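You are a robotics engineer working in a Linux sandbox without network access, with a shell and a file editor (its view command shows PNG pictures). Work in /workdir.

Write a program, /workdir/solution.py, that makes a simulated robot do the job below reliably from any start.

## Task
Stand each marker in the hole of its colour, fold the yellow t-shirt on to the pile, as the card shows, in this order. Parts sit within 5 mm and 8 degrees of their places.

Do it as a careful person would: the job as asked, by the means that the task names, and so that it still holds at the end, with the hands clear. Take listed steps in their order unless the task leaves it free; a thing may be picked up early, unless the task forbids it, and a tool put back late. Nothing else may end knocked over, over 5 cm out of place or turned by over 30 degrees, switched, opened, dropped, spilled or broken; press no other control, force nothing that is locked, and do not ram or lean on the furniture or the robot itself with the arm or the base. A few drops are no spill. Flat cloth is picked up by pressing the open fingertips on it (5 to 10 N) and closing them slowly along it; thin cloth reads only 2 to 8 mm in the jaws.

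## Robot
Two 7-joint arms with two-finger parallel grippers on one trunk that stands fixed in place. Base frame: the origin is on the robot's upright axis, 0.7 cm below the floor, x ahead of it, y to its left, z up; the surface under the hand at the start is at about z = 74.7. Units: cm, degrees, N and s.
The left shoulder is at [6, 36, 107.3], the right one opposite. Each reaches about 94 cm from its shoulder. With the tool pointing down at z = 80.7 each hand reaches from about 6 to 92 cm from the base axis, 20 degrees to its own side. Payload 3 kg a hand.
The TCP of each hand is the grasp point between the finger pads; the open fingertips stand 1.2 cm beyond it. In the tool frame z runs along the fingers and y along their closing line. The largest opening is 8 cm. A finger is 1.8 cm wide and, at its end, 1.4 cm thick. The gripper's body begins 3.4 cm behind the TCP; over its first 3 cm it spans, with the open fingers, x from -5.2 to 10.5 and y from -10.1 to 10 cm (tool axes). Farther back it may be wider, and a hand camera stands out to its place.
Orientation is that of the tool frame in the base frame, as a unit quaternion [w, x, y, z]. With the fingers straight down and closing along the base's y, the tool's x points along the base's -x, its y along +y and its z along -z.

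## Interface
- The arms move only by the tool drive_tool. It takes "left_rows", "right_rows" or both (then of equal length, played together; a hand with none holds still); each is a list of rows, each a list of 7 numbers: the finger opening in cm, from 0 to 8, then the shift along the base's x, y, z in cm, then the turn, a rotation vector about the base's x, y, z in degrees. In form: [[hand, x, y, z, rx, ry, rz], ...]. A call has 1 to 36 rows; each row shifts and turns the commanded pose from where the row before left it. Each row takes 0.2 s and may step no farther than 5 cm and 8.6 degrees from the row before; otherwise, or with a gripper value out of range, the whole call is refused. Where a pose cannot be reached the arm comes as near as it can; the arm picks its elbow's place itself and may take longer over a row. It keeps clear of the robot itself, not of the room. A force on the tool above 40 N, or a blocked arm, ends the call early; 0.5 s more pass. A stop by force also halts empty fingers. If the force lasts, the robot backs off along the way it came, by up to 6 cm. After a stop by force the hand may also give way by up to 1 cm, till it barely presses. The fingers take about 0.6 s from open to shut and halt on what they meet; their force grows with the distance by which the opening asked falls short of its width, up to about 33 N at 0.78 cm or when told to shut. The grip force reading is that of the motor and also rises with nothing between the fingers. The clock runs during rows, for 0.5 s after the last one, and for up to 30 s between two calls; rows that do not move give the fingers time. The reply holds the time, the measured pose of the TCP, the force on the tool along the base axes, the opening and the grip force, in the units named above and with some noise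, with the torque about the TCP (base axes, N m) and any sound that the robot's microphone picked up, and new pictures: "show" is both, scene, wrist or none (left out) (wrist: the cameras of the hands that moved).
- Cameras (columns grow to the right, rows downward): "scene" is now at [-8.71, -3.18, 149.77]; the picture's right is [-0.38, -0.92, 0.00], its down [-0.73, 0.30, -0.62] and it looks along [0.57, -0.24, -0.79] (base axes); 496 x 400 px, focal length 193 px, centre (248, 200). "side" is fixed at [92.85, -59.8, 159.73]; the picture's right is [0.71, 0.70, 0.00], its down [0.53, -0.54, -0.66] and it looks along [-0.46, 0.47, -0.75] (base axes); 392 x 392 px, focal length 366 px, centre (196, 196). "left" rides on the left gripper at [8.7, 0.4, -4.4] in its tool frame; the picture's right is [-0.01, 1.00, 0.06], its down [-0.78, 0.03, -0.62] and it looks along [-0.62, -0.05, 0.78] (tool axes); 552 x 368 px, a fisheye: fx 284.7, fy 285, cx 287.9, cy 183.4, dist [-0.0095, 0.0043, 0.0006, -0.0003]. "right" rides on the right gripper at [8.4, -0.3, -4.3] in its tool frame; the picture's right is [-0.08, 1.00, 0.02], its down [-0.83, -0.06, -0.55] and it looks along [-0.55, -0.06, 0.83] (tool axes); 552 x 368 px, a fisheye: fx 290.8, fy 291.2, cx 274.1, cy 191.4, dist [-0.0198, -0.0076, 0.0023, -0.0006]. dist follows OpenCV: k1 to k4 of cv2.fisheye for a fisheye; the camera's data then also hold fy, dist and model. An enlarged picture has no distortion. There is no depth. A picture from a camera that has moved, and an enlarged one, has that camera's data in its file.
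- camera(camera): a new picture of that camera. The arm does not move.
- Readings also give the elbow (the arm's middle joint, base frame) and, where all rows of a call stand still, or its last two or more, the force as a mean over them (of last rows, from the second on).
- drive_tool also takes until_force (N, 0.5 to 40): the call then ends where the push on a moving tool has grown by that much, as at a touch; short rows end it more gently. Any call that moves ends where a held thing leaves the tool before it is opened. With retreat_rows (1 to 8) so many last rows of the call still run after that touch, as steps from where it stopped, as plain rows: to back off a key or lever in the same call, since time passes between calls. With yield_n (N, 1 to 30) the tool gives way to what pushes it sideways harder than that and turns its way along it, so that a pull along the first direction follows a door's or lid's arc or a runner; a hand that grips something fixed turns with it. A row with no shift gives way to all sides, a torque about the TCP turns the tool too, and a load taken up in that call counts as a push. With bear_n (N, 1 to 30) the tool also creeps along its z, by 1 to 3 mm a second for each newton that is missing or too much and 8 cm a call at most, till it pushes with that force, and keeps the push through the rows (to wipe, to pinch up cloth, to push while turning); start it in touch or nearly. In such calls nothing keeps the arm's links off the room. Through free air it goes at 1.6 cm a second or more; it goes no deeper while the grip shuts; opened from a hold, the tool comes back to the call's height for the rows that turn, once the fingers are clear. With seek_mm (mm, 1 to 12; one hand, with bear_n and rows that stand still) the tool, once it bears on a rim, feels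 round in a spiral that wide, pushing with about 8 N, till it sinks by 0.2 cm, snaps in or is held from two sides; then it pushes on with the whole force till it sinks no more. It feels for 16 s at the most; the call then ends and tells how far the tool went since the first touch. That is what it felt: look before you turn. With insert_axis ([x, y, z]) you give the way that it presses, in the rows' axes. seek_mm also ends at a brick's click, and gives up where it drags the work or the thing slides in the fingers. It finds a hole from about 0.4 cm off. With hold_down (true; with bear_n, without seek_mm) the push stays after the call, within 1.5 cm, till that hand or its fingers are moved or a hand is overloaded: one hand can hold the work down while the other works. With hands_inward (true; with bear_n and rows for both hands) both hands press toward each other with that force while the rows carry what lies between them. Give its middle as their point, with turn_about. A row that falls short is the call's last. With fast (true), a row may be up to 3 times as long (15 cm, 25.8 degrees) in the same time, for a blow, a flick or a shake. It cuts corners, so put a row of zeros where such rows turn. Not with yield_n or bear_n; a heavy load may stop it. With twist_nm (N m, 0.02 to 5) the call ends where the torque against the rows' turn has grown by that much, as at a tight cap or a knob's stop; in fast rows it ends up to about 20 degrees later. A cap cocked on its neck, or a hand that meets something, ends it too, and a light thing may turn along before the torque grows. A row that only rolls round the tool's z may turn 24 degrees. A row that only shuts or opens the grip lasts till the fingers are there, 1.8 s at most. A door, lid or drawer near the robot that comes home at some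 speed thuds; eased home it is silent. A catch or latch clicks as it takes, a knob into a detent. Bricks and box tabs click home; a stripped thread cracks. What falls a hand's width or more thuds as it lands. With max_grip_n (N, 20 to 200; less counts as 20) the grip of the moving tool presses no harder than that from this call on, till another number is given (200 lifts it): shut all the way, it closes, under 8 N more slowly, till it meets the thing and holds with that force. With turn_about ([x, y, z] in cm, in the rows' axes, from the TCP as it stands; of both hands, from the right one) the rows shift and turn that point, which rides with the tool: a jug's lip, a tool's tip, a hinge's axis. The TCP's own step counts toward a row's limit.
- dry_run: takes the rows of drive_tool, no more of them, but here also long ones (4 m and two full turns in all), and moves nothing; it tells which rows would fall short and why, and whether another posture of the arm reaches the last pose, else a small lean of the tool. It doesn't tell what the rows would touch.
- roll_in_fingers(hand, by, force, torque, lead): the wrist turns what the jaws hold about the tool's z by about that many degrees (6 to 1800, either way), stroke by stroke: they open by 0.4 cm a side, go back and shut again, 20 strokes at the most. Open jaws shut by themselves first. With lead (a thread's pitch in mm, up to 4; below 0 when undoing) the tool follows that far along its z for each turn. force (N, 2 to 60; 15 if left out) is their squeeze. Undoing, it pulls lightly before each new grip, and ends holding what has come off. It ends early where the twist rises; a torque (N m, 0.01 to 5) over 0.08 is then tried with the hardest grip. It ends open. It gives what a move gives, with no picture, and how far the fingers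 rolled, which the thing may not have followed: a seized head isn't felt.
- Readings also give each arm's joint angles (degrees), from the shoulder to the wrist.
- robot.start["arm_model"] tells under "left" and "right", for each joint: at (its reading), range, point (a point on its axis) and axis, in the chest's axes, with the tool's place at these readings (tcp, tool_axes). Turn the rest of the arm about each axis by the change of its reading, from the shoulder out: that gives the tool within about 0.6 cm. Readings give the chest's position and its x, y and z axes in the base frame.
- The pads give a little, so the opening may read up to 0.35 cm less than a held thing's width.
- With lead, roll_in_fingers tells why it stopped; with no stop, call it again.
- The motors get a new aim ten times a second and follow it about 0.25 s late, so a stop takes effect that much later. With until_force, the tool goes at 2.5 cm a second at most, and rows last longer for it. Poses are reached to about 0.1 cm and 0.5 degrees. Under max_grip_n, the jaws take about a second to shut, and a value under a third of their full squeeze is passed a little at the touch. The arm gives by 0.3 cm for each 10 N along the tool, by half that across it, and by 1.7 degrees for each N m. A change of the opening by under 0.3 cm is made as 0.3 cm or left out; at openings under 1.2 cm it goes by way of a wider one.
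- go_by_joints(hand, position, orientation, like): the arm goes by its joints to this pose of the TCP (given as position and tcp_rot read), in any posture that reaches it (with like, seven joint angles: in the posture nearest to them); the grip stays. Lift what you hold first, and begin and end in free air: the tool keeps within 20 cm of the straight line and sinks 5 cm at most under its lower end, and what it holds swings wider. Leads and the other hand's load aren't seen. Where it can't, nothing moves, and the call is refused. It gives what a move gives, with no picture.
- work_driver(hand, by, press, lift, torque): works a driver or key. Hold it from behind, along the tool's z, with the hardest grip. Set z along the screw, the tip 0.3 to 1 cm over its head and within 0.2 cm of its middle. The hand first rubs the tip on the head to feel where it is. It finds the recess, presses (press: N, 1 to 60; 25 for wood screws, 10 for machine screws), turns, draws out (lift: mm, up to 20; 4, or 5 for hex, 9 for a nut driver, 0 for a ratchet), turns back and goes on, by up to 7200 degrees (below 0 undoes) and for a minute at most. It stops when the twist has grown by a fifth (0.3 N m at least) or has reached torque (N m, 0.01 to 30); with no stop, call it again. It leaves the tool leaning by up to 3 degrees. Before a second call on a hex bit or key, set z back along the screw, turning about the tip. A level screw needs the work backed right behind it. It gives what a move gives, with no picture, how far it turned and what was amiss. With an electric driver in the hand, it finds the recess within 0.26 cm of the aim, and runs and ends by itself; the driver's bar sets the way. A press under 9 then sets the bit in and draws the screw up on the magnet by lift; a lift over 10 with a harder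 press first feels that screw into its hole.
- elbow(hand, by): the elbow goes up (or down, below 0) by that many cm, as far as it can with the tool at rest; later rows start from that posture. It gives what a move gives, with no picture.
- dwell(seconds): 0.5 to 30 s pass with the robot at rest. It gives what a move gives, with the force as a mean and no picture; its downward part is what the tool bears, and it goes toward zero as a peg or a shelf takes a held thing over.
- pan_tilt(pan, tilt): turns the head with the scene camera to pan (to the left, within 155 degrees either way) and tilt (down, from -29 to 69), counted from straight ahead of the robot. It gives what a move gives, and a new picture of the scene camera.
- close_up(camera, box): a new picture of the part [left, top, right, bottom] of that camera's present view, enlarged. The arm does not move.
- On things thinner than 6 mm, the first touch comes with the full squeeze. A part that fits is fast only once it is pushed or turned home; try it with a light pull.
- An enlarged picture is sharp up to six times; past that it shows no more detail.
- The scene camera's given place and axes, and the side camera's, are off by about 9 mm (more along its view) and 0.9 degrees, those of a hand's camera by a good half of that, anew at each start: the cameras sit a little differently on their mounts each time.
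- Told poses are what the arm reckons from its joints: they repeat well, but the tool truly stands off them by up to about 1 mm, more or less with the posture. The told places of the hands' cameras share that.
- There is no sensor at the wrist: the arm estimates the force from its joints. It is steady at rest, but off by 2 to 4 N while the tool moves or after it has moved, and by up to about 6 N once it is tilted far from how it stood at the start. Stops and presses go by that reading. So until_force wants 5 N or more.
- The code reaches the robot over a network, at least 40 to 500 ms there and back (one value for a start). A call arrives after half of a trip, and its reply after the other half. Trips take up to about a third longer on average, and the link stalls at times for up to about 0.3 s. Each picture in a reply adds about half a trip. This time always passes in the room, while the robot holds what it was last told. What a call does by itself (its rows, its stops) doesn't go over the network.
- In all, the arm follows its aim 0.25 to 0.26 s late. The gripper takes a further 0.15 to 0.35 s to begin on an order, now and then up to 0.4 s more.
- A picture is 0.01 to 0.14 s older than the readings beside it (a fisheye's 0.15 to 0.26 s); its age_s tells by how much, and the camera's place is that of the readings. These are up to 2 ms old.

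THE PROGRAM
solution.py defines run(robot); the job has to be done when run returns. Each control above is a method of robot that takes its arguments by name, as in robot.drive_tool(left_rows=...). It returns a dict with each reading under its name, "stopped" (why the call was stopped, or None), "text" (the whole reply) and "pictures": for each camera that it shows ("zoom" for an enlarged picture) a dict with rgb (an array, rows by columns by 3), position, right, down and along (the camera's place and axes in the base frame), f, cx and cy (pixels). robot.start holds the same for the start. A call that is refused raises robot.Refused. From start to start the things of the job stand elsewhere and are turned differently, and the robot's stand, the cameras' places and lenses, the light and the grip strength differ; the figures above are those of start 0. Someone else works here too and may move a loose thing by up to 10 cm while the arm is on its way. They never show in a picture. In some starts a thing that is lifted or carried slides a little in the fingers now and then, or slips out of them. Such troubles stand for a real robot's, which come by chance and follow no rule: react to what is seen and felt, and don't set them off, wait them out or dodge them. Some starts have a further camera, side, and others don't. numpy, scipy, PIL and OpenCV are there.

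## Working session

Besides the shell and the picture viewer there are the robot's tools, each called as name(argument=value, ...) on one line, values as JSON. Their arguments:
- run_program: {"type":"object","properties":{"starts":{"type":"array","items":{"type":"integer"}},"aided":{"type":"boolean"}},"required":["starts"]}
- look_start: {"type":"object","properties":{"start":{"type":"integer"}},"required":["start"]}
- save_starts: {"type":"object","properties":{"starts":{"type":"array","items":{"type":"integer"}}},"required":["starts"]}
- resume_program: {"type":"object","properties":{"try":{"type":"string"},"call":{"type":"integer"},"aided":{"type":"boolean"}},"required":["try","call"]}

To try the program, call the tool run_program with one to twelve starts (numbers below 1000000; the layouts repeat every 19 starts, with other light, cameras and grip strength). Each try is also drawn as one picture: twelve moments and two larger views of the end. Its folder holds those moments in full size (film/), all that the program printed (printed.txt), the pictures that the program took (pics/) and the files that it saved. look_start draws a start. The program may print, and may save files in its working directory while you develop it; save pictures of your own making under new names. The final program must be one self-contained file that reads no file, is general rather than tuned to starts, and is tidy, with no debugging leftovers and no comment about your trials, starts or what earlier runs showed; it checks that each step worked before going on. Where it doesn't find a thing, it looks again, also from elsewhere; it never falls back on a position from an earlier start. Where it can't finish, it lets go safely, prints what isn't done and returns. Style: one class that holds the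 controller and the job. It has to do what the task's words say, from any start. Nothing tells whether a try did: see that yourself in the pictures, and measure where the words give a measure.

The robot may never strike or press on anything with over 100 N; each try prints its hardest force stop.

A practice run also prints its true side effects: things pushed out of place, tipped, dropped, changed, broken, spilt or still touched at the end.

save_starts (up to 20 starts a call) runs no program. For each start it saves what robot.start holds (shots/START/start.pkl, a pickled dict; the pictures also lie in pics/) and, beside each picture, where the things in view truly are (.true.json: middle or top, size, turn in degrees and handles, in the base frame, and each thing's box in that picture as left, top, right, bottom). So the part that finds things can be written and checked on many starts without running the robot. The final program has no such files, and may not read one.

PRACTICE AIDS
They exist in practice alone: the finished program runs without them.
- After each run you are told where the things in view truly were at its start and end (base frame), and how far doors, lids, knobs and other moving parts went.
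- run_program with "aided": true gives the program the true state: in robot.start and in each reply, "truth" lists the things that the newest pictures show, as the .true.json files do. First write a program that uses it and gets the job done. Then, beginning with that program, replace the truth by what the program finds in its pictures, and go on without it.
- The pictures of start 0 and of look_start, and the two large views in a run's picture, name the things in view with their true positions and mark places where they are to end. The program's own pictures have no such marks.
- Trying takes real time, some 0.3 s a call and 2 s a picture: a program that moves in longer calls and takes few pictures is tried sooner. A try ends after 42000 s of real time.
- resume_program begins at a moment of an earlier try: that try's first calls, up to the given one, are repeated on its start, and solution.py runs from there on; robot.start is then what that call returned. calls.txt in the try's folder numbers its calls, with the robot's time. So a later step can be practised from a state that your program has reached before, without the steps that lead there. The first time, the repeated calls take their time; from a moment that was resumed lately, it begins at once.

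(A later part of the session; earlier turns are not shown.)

View /workdir/tmp/a.png

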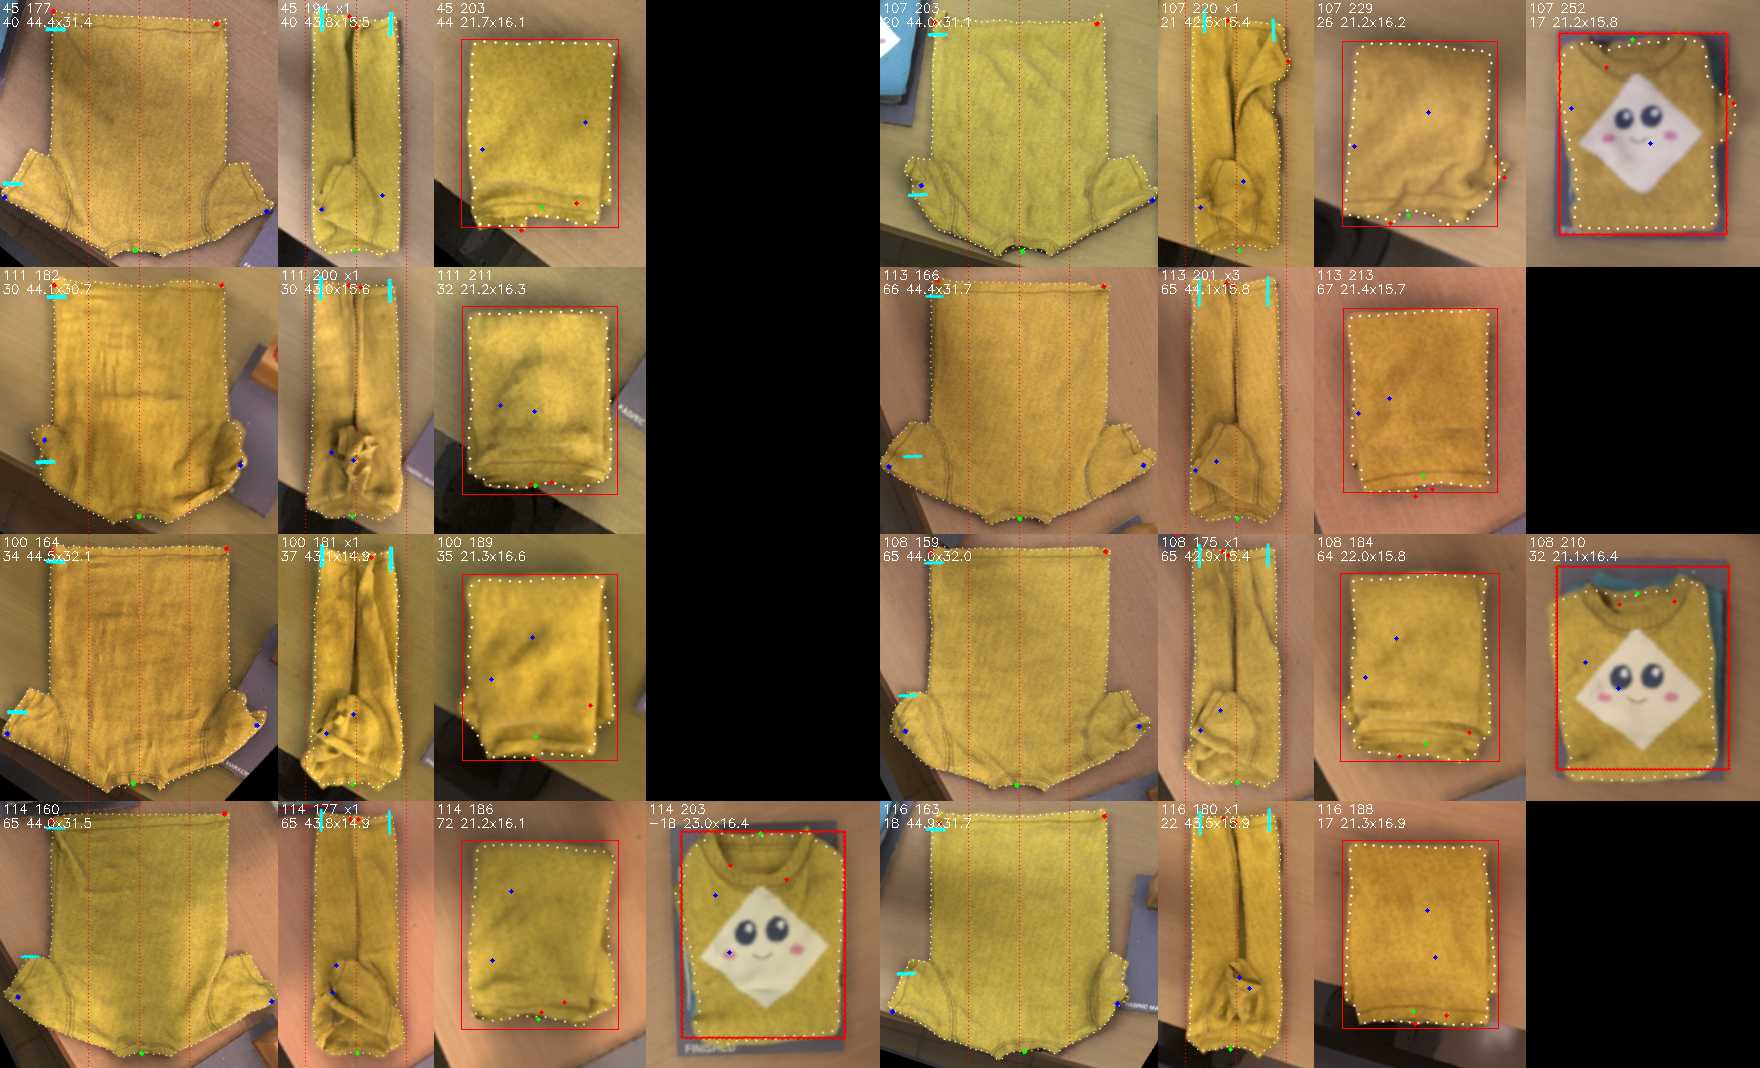

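```bash
cd /workdir; wc -l src/*.py; cat mk.sh; cat dev/full.py; cat src/p0.py src/p1.py
```

```text
   150 src/dbg.py
   269 src/p0.py
   251 src/p1.py
   292 src/p2.py
   273 src/p3.py
   480 src/p4.py
   302 src/p5.py
  2017 total
#!/bin/bash
cd /workdir; cat src/p0.py src/p1.py src/p2.py src/p3.py src/p4.py src/p5.py > dev/lib.py; cat dev/lib.py src/dbg.py > solution.py; cat >> solution.py; python3 -m py_compile solution.py
def run(robot):
    V.cap = 3400
    if START % 2: V.sleeve, V.pull = 11, 2
    j = Dbg(Spy(robot)); guarded(j, j.run)
"""Stands three markers in their stand, then folds a t-shirt on to a pile.

Lengths are in cm and angles in degrees, in the robot's base frame. A hand's
pose is the vector (x, y, z, yaw, tilt, roll, finger opening); with all three
angles zero the fingers point down and close along y.
"""
from contextlib import suppress
from functools import partial
from types import SimpleNamespace

import cv2
import numpy as np
from scipy import ndimage, optimize
from scipy.spatial.transform import Rotation

HANDS = ("left", "right")
SIDE = {"left": 1, "right": -1}
COLOURS = ("red", "green", "blue")
UP = np.array([0.0, 0.0, 1.0])
TIP = 1.2                                # from the TCP to the fingertips
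HAND_CAMERA = np.array([8.5, 0.0, -4.3])  # in the tool frame
PILE_HEIGHT = 4.6                        # with its board
MARKER_TILT = 30                         # lean of the hand that takes a marker


# ---------------------------------------------------------------- geometry

def unit(v):
    v = np.asarray(v, float)
    return v / (np.linalg.norm(v, axis=-1, keepdims=True) + 1e-12)


def norm(v):
    return np.linalg.norm(v, axis=-1)


def heading(angle):
    return np.array([np.cos(np.radians(angle)), np.sin(np.radians(angle))])


def bearing(v):
    return float(np.degrees(np.arctan2(v[1], v[0])))


def axes(angle):
    """Rows: the direction of that angle and the direction to its left."""
    return np.array([heading(angle), heading(angle + 90)])


def near(angle, wanted, period=360):
    """The equivalent of an angle that lies nearest to the wanted one."""
    return wanted + (angle - wanted + period / 2) % period - period / 2


def excess(value, limit):
    return np.maximum(value - limit, 0)


def at(xy, z):
    xy = np.asarray(xy, float)[..., :2]
    return np.concatenate([xy, np.full(xy.shape[:-1] + (1,), z)], -1)


def pose(point, yaw=0.0, tilt=0.0, roll=0.0, grip=0.0):
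    return np.array([*point, yaw, tilt, roll, grip], float)


def tool_axes(angles):
    turn = Rotation.from_euler("ZYX", angles, degrees=True)
    return turn.as_matrix() * [-1, 1, -1]


def box_points(along, across, step=1.0):
    a = np.linspace(*along, int(np.ptp(along) / step) + 2)
    b = np.linspace(*across, int(np.ptp(across) / step) + 2)
    return np.stack(np.meshgrid(a, b), -1).reshape(-1, 2)


# ----------------------------------------------------------------- cameras

def camera_axes(cam):
    return np.array([cam["right"], cam["down"], cam["along"]], float)


def fisheye_factor(cam, angle):
    return 1 + sum(k * angle ** (2 * i + 2) for i, k in enumerate(cam["dist"]))


def project(cam, points):
    local = (np.asarray(points, float) - cam["position"]) @ camera_axes(cam).T
    x, y, z = np.moveaxis(local, -1, 0)
    if cam.get("model") == "fisheye":
        radius = np.hypot(x, y) + 1e-9
        angle = np.arctan2(radius, z)
        scale = angle * fisheye_factor(cam, angle) / radius
    else:
        scale = 1 / np.maximum(z, 1e-3)
    return np.stack([cam["cx"] - 0.5 + cam["f"] * x * scale,
                     cam["cy"] - 0.5 + cam.get("fy", cam["f"]) * y * scale], -1)


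def rays(cam, pixels):
    pixels = np.asarray(pixels, float)
    x = (pixels[..., 0] + 0.5 - cam["cx"]) / cam["f"]
    y = (pixels[..., 1] + 0.5 - cam["cy"]) / cam.get("fy", cam["f"])
    z = np.ones_like(x)
    if cam.get("model") == "fisheye":
        angle = radius = np.hypot(x, y) + 1e-9
        for _ in range(6):
            angle = radius / fisheye_factor(cam, angle)
        x, y, z = x * np.sin(angle) / radius, y * np.sin(angle) / radius, np.cos(angle)
    return unit(np.stack([x, y, z], -1) @ camera_axes(cam))


def to_height(cam, points, z):
    """Slides points along their lines of sight to the height z."""
    sight = np.asarray(points, float) - cam["position"]
    return cam["position"] + sight * ((z - cam["position"][2]) / sight[..., 2])[..., None]


def remounted(cam, error):
    """A camera corrected by a turn (rad) and a shift in its own axes."""
    old = camera_axes(cam)
    new = Rotation.from_rotvec(error[:3]).as_matrix().T @ old
    return dict(cam, position=np.asarray(cam["position"], float) + error[3:] @ old,
                right=new[0], down=new[1], along=new[2])


def triangulate(cams, pixels, seen):
    """Points nearest to their rays, and the angles by which the rays miss."""
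    origin = np.array([c["position"] for c in cams])[:, None]
    sight = np.array([rays(c, p) for c, p in zip(cams, pixels)])
    across = (np.eye(3) - sight[..., None] * sight[..., None, :]) * seen[..., None, None]
    points = np.linalg.solve(across.sum(0), (across @ origin[..., None]).sum(0))[..., 0]
    miss = (across @ unit(points - origin)[..., None])[..., 0]
    return points, miss


# ---------------------------------------------------------------- pictures

def plane(centre, up, left, half, res):
    """A grid of points on a plane, laid out like a picture."""
    a = np.arange(half[0], -half[0], -res)[:, None, None]
    b = np.arange(half[1], -half[1], -res)[None, :, None]
    return np.asarray(centre, float) + a * np.asarray(up) + b * np.asarray(left)


def level_plane(centre, z, half, res, angle=0.0):
    return plane(at(centre, z), *at(axes(angle), 0), half, res)


def grid_points(grid, pixels):
    steps = np.array([grid[0, 1] - grid[0, 0], grid[1, 0] - grid[0, 0]])
    return grid[0, 0] + np.asarray(pixels, float) @ steps


def grid_pixels(grid, points):
    steps = np.array([grid[0, 1] - grid[0, 0], grid[1, 0] - grid[0, 0]])[:, :2]
    return (np.asarray(points)[..., :2] - grid[0, 0, :2]) @ np.linalg.inv(steps)


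def grid_values(grid, image, points):
    columns, rows = np.moveaxis(grid_pixels(grid, points), -1, 0)
    return ndimage.map_coordinates(np.asarray(image, float), [rows, columns], order=1, mode="nearest")


def sample(cam, grid):
    """The picture as it would look painted on the points of a grid."""
    pixels = project(cam, grid).astype(np.float32)
    return cv2.remap(np.ascontiguousarray(cam["rgb"], np.uint8), pixels, None, cv2.INTER_LINEAR)


def log_colours(image, blur=1.0):
    smooth = cv2.GaussianBlur(image.astype(np.float32), (0, 0), blur)
    return np.moveaxis(np.log(smooth + 4), -1, 0)


def yellowness(image):
    r, g, b = log_colours(image)
    return (r + g) / 2 - b, r - g


def colour_mask(image, colour):
    """Where a marker's colour is at least half as strong as at its strongest."""
    r, g, b = log_colours(image, 0.7)
    score, plain, least = {
        "red": (np.minimum(r - g, r - b) - 0.3 * np.maximum(g - b, 0), 0.15, 0.38),
        "green": (np.minimum(g - r, g - b), -0.08, 0.07),
        "blue": (np.minimum(b - r, 1.5 * (b - g)), 0.05, 0.2)}[colour]
    strongest = cv2.erode(score, np.ones((5, 5), np.uint8)).max()
    return (score > max(least, plain + 0.45 * (strongest - plain))) & (image.max(-1) > 18)


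def pile_mask(r, g, b, share):
    """Where a picture is at least half as blue as it is at that percentile."""
    blue = np.minimum(b - r, 2 * (g - r))
    return blue > max(0.08, np.percentile(blue, share) / 2)


def blobs(mask, least=1):
    """The connected parts of a mask, the largest first."""
    labels, _ = ndimage.label(mask)
    sizes = np.bincount(labels.ravel())[1:]
    return [labels == i + 1 for i in np.argsort(-sizes)[:12] if sizes[i] >= least]


def morph(mask, operation, radius):
    disc = cv2.getStructuringElement(cv2.MORPH_ELLIPSE, (2 * radius + 1,) * 2)
    return cv2.morphologyEx(mask.astype(np.uint8), operation, disc) > 0


def hull_of(mask):
    hull = cv2.convexHull(np.argwhere(mask)[:, ::-1].astype(np.int32))
    return cv2.fillConvexPoly(np.zeros(mask.shape, np.uint8), hull, 1) > 0


def signed_distance(mask, res):
    """The distance to a mask's edge, positive inside it."""
    inside = cv2.distanceTransform(mask.astype(np.uint8), cv2.DIST_L2, 5)
    outside = cv2.distanceTransform((~mask).astype(np.uint8), cv2.DIST_L2, 5)
    return np.clip(np.where(mask, inside - 0.5, 0.5 - outside) * res, -200, 200)


def track_features(cams, grid, patch=11, reach=34):
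    """Pixels at which several pictures show the same spots near a plane."""
    views = []
    for cam in cams:
        grey = log_colours(sample(cam, grid), 1.2).mean(0)
        views.append(grey - cv2.GaussianBlur(grey, (0, 0), 10))
    edge = patch + reach
    inner = np.zeros(views[0].shape, np.uint8)
    inner[edge:-edge, edge:-edge] = 1
    spots = cv2.goodFeaturesToTrack(views[0], 90, 0.004, 11, mask=inner, blockSize=7)
    spots = np.zeros((0, 2), int) if spots is None else spots[:, 0].astype(int)
    found = np.tile(spots.astype(float), (len(cams), 1, 1))
    seen = np.zeros(found.shape[:2])
    seen[0] = 1
    for n, (x, y) in enumerate(spots):
        template = views[0][y - patch:y + patch + 1, x - patch:x + patch + 1]
        for k in range(1, len(cams)):
            window = views[k][y - edge:y + edge + 1, x - edge:x + edge + 1]
            score = cv2.matchTemplate(window, template, cv2.TM_CCOEFF_NORMED)
            _, best, _, (u, v) = cv2.minMaxLoc(score[1:-1, 1:-1])
            lines = np.array([score[v + 1, u:u + 3], score[v:v + 3, u + 1]])
            fine = lines @ [0.5, 0, -0.5] / np.minimum(lines @ [1, -2, 1], -1e-6)
            found[k, n] += np.array([u, v]) + 1 - reach + np.clip(fine, -1, 1)
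            seen[k, n] = best > 0.86
    keep = seen.sum(0) >= 3
    pixels = np.array([project(c, grid_points(grid, f)) for c, f in zip(cams, found)])
    return pixels[:, keep], seen[:, keep]


def bar_of(grid, mask):
    """A marker among the blobs of its colour: its foot and its cap end.

    The white band splits it into a long part (the cap) and a short one.
    """
    cell = norm(grid[0, 1] - grid[0, 0]) ** 2
    parts = [grid[b] for b in blobs(morph(mask, cv2.MORPH_CLOSE, 2), 1.0 / cell)]
    for i, cap in enumerate(parts):
        for foot in parts[i + 1:]:
            both = np.concatenate([cap, foot])
            middle = both.mean(0)
            _, spread, directions = np.linalg.svd(both - middle, full_matrices=False)
            axis = directions[0] * np.sign(directions[0] @ (cap.mean(0) - middle))
            low, high = np.percentile((both - middle) @ axis, [0.3, 99.7])
            if 8 < high - low < 15.5 and spread[1] / np.sqrt(len(both)) < 0.75:
                return np.array([middle + low * axis, middle + high * axis])
    return None


# ------------------------------------------------------------------- reach

def shoulder(hand):
    return np.array([6.0, 36.0 * SIDE[hand], 107.3])


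def stretch_of(hand, points, fingers=-UP):
    """How far the wrist is from the shoulder when the fingers point that way."""
    arm = np.asarray(points) - 21.0 * fingers - shoulder(hand)
    along = arm @ fingers
    return np.hypot(along, np.sqrt(np.maximum(norm(arm) ** 2 - along ** 2, 0)) - 8.8)


def turned(goal, turn):
    """The pose, turned about its TCP by a rotation vector."""
    yaw, tilt, roll = (Rotation.from_rotvec(turn, degrees=True)
                       * Rotation.from_euler("ZYX", goal[3:6], degrees=True)).as_euler("ZYX", degrees=True)
    return pose(goal[:3], near(yaw, goal[3]), tilt, roll, goal[6])


def reaching(hand, goal):
    """The goal, leaning out or in no more than the arm needs to reach it."""
    turns = np.outer(np.arange(-44, 58, 2), unit(np.cross(goal[:3] - shoulder(hand), UP)))
    ways = Rotation.from_rotvec(turns, degrees=True).apply(tool_axes(goal[3:6])[:, 2])
    stretch = np.array([stretch_of(hand, goal[:3], fingers) for fingers in ways])
    return turned(goal, turns[(norm(turns) + 40 * (excess(stretch, 69) + excess(28, stretch))).argmin()])


def easy_yaw(hand, points):
    """The yaw at which the wrist is in the middle of its range."""
    x, y = np.moveaxis(points[..., :2] - shoulder(hand)[:2], -1, 0)
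    return np.degrees(np.arctan2(y, x)) - 45 * SIDE[hand]


def crowding(hand, own, other, margin):
    """By how much the other hand stands too close beside this hand's forearm."""
    out = unit(own - shoulder(hand)[:2])
    behind = ((own - other) * out).sum(-1)
    beside = SIDE[hand] * ((own - other) * out[..., ::-1] * [-1, 1]).sum(-1)
    return (behind > 0) * excess(8 + margin + 0.25 * behind, beside)


def lean_apart(width):
    """The tilt that keeps two hands clear of each other when their fingers are that far apart."""
    return -1.4 * excess(23, width)


def abreast(middle, facing, width):
    """Where two hands are that stand side by side."""
    return {h: middle[:2] + SIDE[h] * width / 2 * heading(facing + 90) for h in HANDS}


# Points on the underside of a hand, in the tool frame: fingers, body, cable and camera.
HAND_SHAPE = np.vstack([
    at(box_points((-0.9, 0.9), (-1.5, 1.5), 4), TIP), at(box_points((-3.3, 3.3), (-10.1, 10.1), 3), -3.4),
    at(box_points((-5.2, -5), (-7, 7), 3), -4), at(box_points((5, 10.5), (-2.5, 2.5), 3), -3.4)])


# ------------------------------------------------------- the shirt's shape

# Half of the flat shirt, as (toward the collar, to the left) from its middle.
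HEM, ARMPIT, CUFF_LOW, CUFF_TOP, SHOULDER, NECK = HALF_SHIRT = np.array([
    [-21.2, 15.2], [3.7, 15.4], [3.9, 19.7], [9.2, 23.4], [17.2, 13.2], [21.0, 5.0]])
SHIRT = np.vstack([HALF_SHIRT, HALF_SHIRT[::-1] * [1, -1]])
TWINS = np.array([[1, 1], [1, -1]])                       # a corner and its mirror image
COLLAR_EDGE = [0, 2.5, 4.9, 9], [0.2, -0.1, -1.1, 1.4]   # out from the neck, and toward the hem


def placed(lay, points):
    """Where points of the flat shirt lie.

    A lay is (x, y, angle, scale, way, limit): what is farther than limit from
    the shirt's middle in the direction way is folded back.
    """
    way = heading(lay[4])
    points = points - 2 * np.maximum(points @ way - lay[5], 0)[..., None] * way
    return lay[:2] + lay[3] * points @ axes(lay[2])


def flaps(lay):
    """The outlines of the parts on either side of a lay's fold."""
    beyond = SHIRT @ heading(lay[4]) - lay[5]
    parts = [], []
    for i in range(len(SHIRT)):
        if (beyond[i - 1] > 0) != (beyond[i] > 0):
            cut = SHIRT[i] + (SHIRT[i - 1] - SHIRT[i]) * beyond[i] / (beyond[i] - beyond[i - 1])
            for part in parts:
                part.append(cut)
        parts[int(beyond[i] > 0)].append(SHIRT[i])
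    return [placed(lay, np.array(part)) for part in parts if part]


def painted(outlines, centre, res):
    image = np.zeros((int(72 / res),) * 2, np.uint8)
    for outline in outlines:
        corners = np.round((outline - centre + 36) / res * 16).astype(np.int32)
        cv2.fillPoly(image, [corners], 1, shift=4)
    return image


def centroid(image, res):
    return np.argwhere(image).mean(0)[::-1] * res - 36


def outline_of(grid, mask):
    contours, _ = cv2.findContours(mask.astype(np.uint8), cv2.RETR_EXTERNAL, cv2.CHAIN_APPROX_NONE)
    return grid_points(grid, max(contours, key=cv2.contourArea)[:, 0])[:, :2]


def fit_lay(outline, folded):
    """The lay that best fills an outline, and the share by which they agree."""
    centre = centroid(painted([outline], outline.mean(0), 0.5), 0.5) + outline.mean(0)
    folds = [(way, limit) for way in range(0, 360, 6) for limit in np.arange(0, 19, 1.5)]
    lays = [np.array([0, 0, 0, 1, *fold], float) for fold in (folds if folded else [(0, 99)])]
    for lay in lays:
        lay[:2] = -centroid(painted(flaps(lay), 0, 1.0), 1.0)
    angles = np.arange(-180, 180, 5)
    shapes = np.array([painted(flaps(lay), 0, 1.0).ravel() for lay in lays], np.float32)
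    views = np.array([painted([(outline - centre) @ axes(a).T], 0, 1.0).ravel() for a in angles], np.float32)
    common = shapes @ views.T
    share = common / (shapes.sum(1)[:, None] + views.sum(1) - common)
    seen = painted([outline], centre, 0.25)

    def misfit(lay):
        shape = painted(flaps(lay), centre, 0.25)
        return cv2.countNonZero(shape ^ seen) / cv2.countNonZero(shape | seen) + 3 * (lay[3] - 1) ** 2

    fits = []
    for _ in range(4 if folded else 2):
        i, k = np.unravel_index(share.argmax(), share.shape)
        share[:, np.abs(near(angles - angles[k], 0)) < 20] = 0
        lay = np.array([*(centre + lays[i][:2] @ axes(angles[k])), angles[k], *lays[i][3:]])
        for size in (1.0, 0.5):
            simplex = lay + size * np.vstack([np.zeros(6), np.diag([1, 1, 3, 0.03, 4, 1])])
            lay = optimize.minimize(misfit, lay, method="Nelder-Mead",
                                    options={"initial_simplex": simplex, "maxfev": 160}).x
        fits.append((lay, 1 - misfit(lay)))
    return max(fits, key=lambda fit: fit[1])


def corner_of(outline, lay, corner, side):
    """Where a corner of the shirt really is, given where the lay expects it."""
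    i = int(norm(SHIRT - corner * [1, side]).argmin())
    outward = unit(unit(SHIRT[i] - SHIRT[i - 1]) + unit(SHIRT[i] - SHIRT[(i + 1) % len(SHIRT)]))
    expected, beyond = placed(lay, np.array([SHIRT[i], SHIRT[i] + 0.1 * outward]))
    score = outline @ unit(beyond - expected) - 2 * np.maximum(norm(outline - expected) - 4.5, 0)
    return outline[score > score.max() - 0.25].mean(0)


def seated(grid, mask, point, closing, opening, margin=0.1):
    """The spot nearest to point at which both fingertips stand on the cloth."""
    depth = signed_distance(mask, norm(grid[0, 1] - grid[0, 0]))
    spots = point + box_points((-8, 8), (-8, 8), 0.2)
    tips = box_points((-1, 1), (-1, 1), 2) * [opening / 2 + 0.7, 0.9] @ axes(closing)
    lack = margin - grid_values(grid, depth, spots[:, None] + tips).min(1)
    return spots[(norm(spots - point) + 20 * lack.clip(0)).argmin()]


def edge_point(outline, point, outward, inset):
    """The spot that far inside the outline's edge, on the line from point in the direction outward."""
    along, across = ((outline - point) @ axes(outward).T).T
    off = np.abs(across) + excess(np.abs(along), 9)
    return point + (along[off < off.min() + 0.6].max() - inset) * heading(outward)


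def corners_in_sight(outline, lay, corner):
    """A corner and its twin, if both lie on the outline and well apart."""
    found = [corner_of(outline, lay, corner, side) for side in (1, -1)]
    expected = placed(lay, corner * TWINS)
    close = all(norm(outline - e).min() < 3 and norm(f - e) < 6.5 for f, e in zip(found, expected))
    return found if close and norm(found[0] - found[1]) > 1.55 * corner[1] else None


def box_around(outline, facing, part=(0.16, 0.84)):
    """The rectangle, turned by about facing, whose sides follow that part of an outline's length."""
    def sides(angle):
        along, across = (outline @ axes(angle).T).T
        share = (along - along.min()) / np.ptp(along)
        inner = (part[0] < share) & (share < part[1])
        return along, across[inner & (across > across.mean())], across[inner & (across < across.mean())]

    angle = min(facing + np.arange(-25, 25, 0.5), key=lambda a: sum(side.var() for side in sides(a)[1:]))
    along, left, right = sides(angle)
    middle = np.array([along.min() + along.max(), np.median(left) + np.median(right)]) / 2
    return SimpleNamespace(middle=middle @ axes(angle), angle=angle, length=np.ptp(along),
                           width=np.median(left) - np.median(right))


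def followed(body, outline, side):
    """The box of the body, moved to where its edge on that side now lies."""
    along, across = ((outline - body.middle) @ axes(body.angle).T).T
    edge = (along > 2) & (along < 17) & (side * across > 6)
    slope, offset = np.polyfit(along[edge] - 9.5, across[edge], 1)
    slope = np.clip(slope, -0.1, 0.1) / 2
    shift = offset - 9.5 * slope - side * body.width / 2
    return SimpleNamespace(middle=body.middle + shift * heading(body.angle + 90), angle=body.angle + np.degrees(slope),
                           length=body.length, width=body.width)


def collar_offset(outline, body):
    """How far the collar lies to the left of the body's middle line."""
    along, across = ((outline - body.middle) @ axes(body.angle).T).T
    beside = np.arange(-7.5, 7.6, 0.2)

    def misfit(middle):
        edge = np.where(np.abs(across - middle - beside[:, None]) < 0.2, along, 0).min(1)
        rest = edge - np.interp(np.abs(beside), *COLLAR_EDGE)
        return np.std(rest - np.polyval(np.polyfit(beside, rest, 1), beside))

    return min(np.arange(-5, 5.05, 0.1), key=misfit)


def waist(outline, box, along):
    """The middle of an outline, that far along a box."""
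    ahead, across = ((outline - box.middle) @ axes(box.angle).T).T
    part = across[np.abs(ahead - along) < 4]
    middle = (np.median(part[part > part.mean()]) + np.median(part[part < part.mean()])) / 2
    return box.middle + [along, middle] @ axes(box.angle)


def turned_in(seen, body):
    """By how much the spread shirt falls short of its full shape, the sleeves aside."""
    half = np.array([[1.2, 4.5], [5.5, 11.5], [14, 14], [24, 13.7], [32, 13.7], [38.5, 12.5], [39.5, 0]])
    points = body.middle + (np.vstack([half, half * [1, -1]]) - [body.length / 2, 0]) @ axes(body.angle)
    return -grid_values(seen.grid, signed_distance(seen.mask, 0.2), points).min()


def end_corners(outline, facing):
    """The corners of an outline's far end, by the hand on whose side they lie."""
    scores = {h: outline @ ([1, SIDE[h]] @ axes(facing)) for h in HANDS}
    return {h: outline[score > score.max() - 0.3].mean(0) for h, score in scores.items()}


def likely_cuffs(outline, lay):
    """Where the cuffs lie if the shirt was laid down by a cuff and the opposite corner of the hem."""
    ends = end_corners(outline, 180)
    away, cuffs = bearing(ends["right"] - ends["left"]) - 90, placed(lay, CUFF_TOP * TWINS)
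    cuff, other = sorted(end_corners(outline, away + 180).values(), key=lambda end: norm(cuffs - end).min())
    return [cuff, outline[(outline @ (heading(away) + 0.5 * unit(other - cuff))).argmax()]]


def edges_beyond(outline, box):
    """How far an outline reaches beyond each side of a box, the far end first: at most, where, and in the main."""
    edges = []
    for outward, half, span in zip(box.angle + np.arange(0, 360, 90), 2 * [box.length, box.width], 2 * [box.width, box.length]):
        out, beside = ((outline - box.middle) @ axes(outward).T - [half / 2, 0]).T
        edges.append(SimpleNamespace(outward=outward, half=half / 2, span=span, most=out.max(), where=beside[out.argmax()],
                                     main=np.median(out[(out > out.mean()) & (np.abs(beside - beside.mean()) < 0.35 * span)])))
    return edges
```

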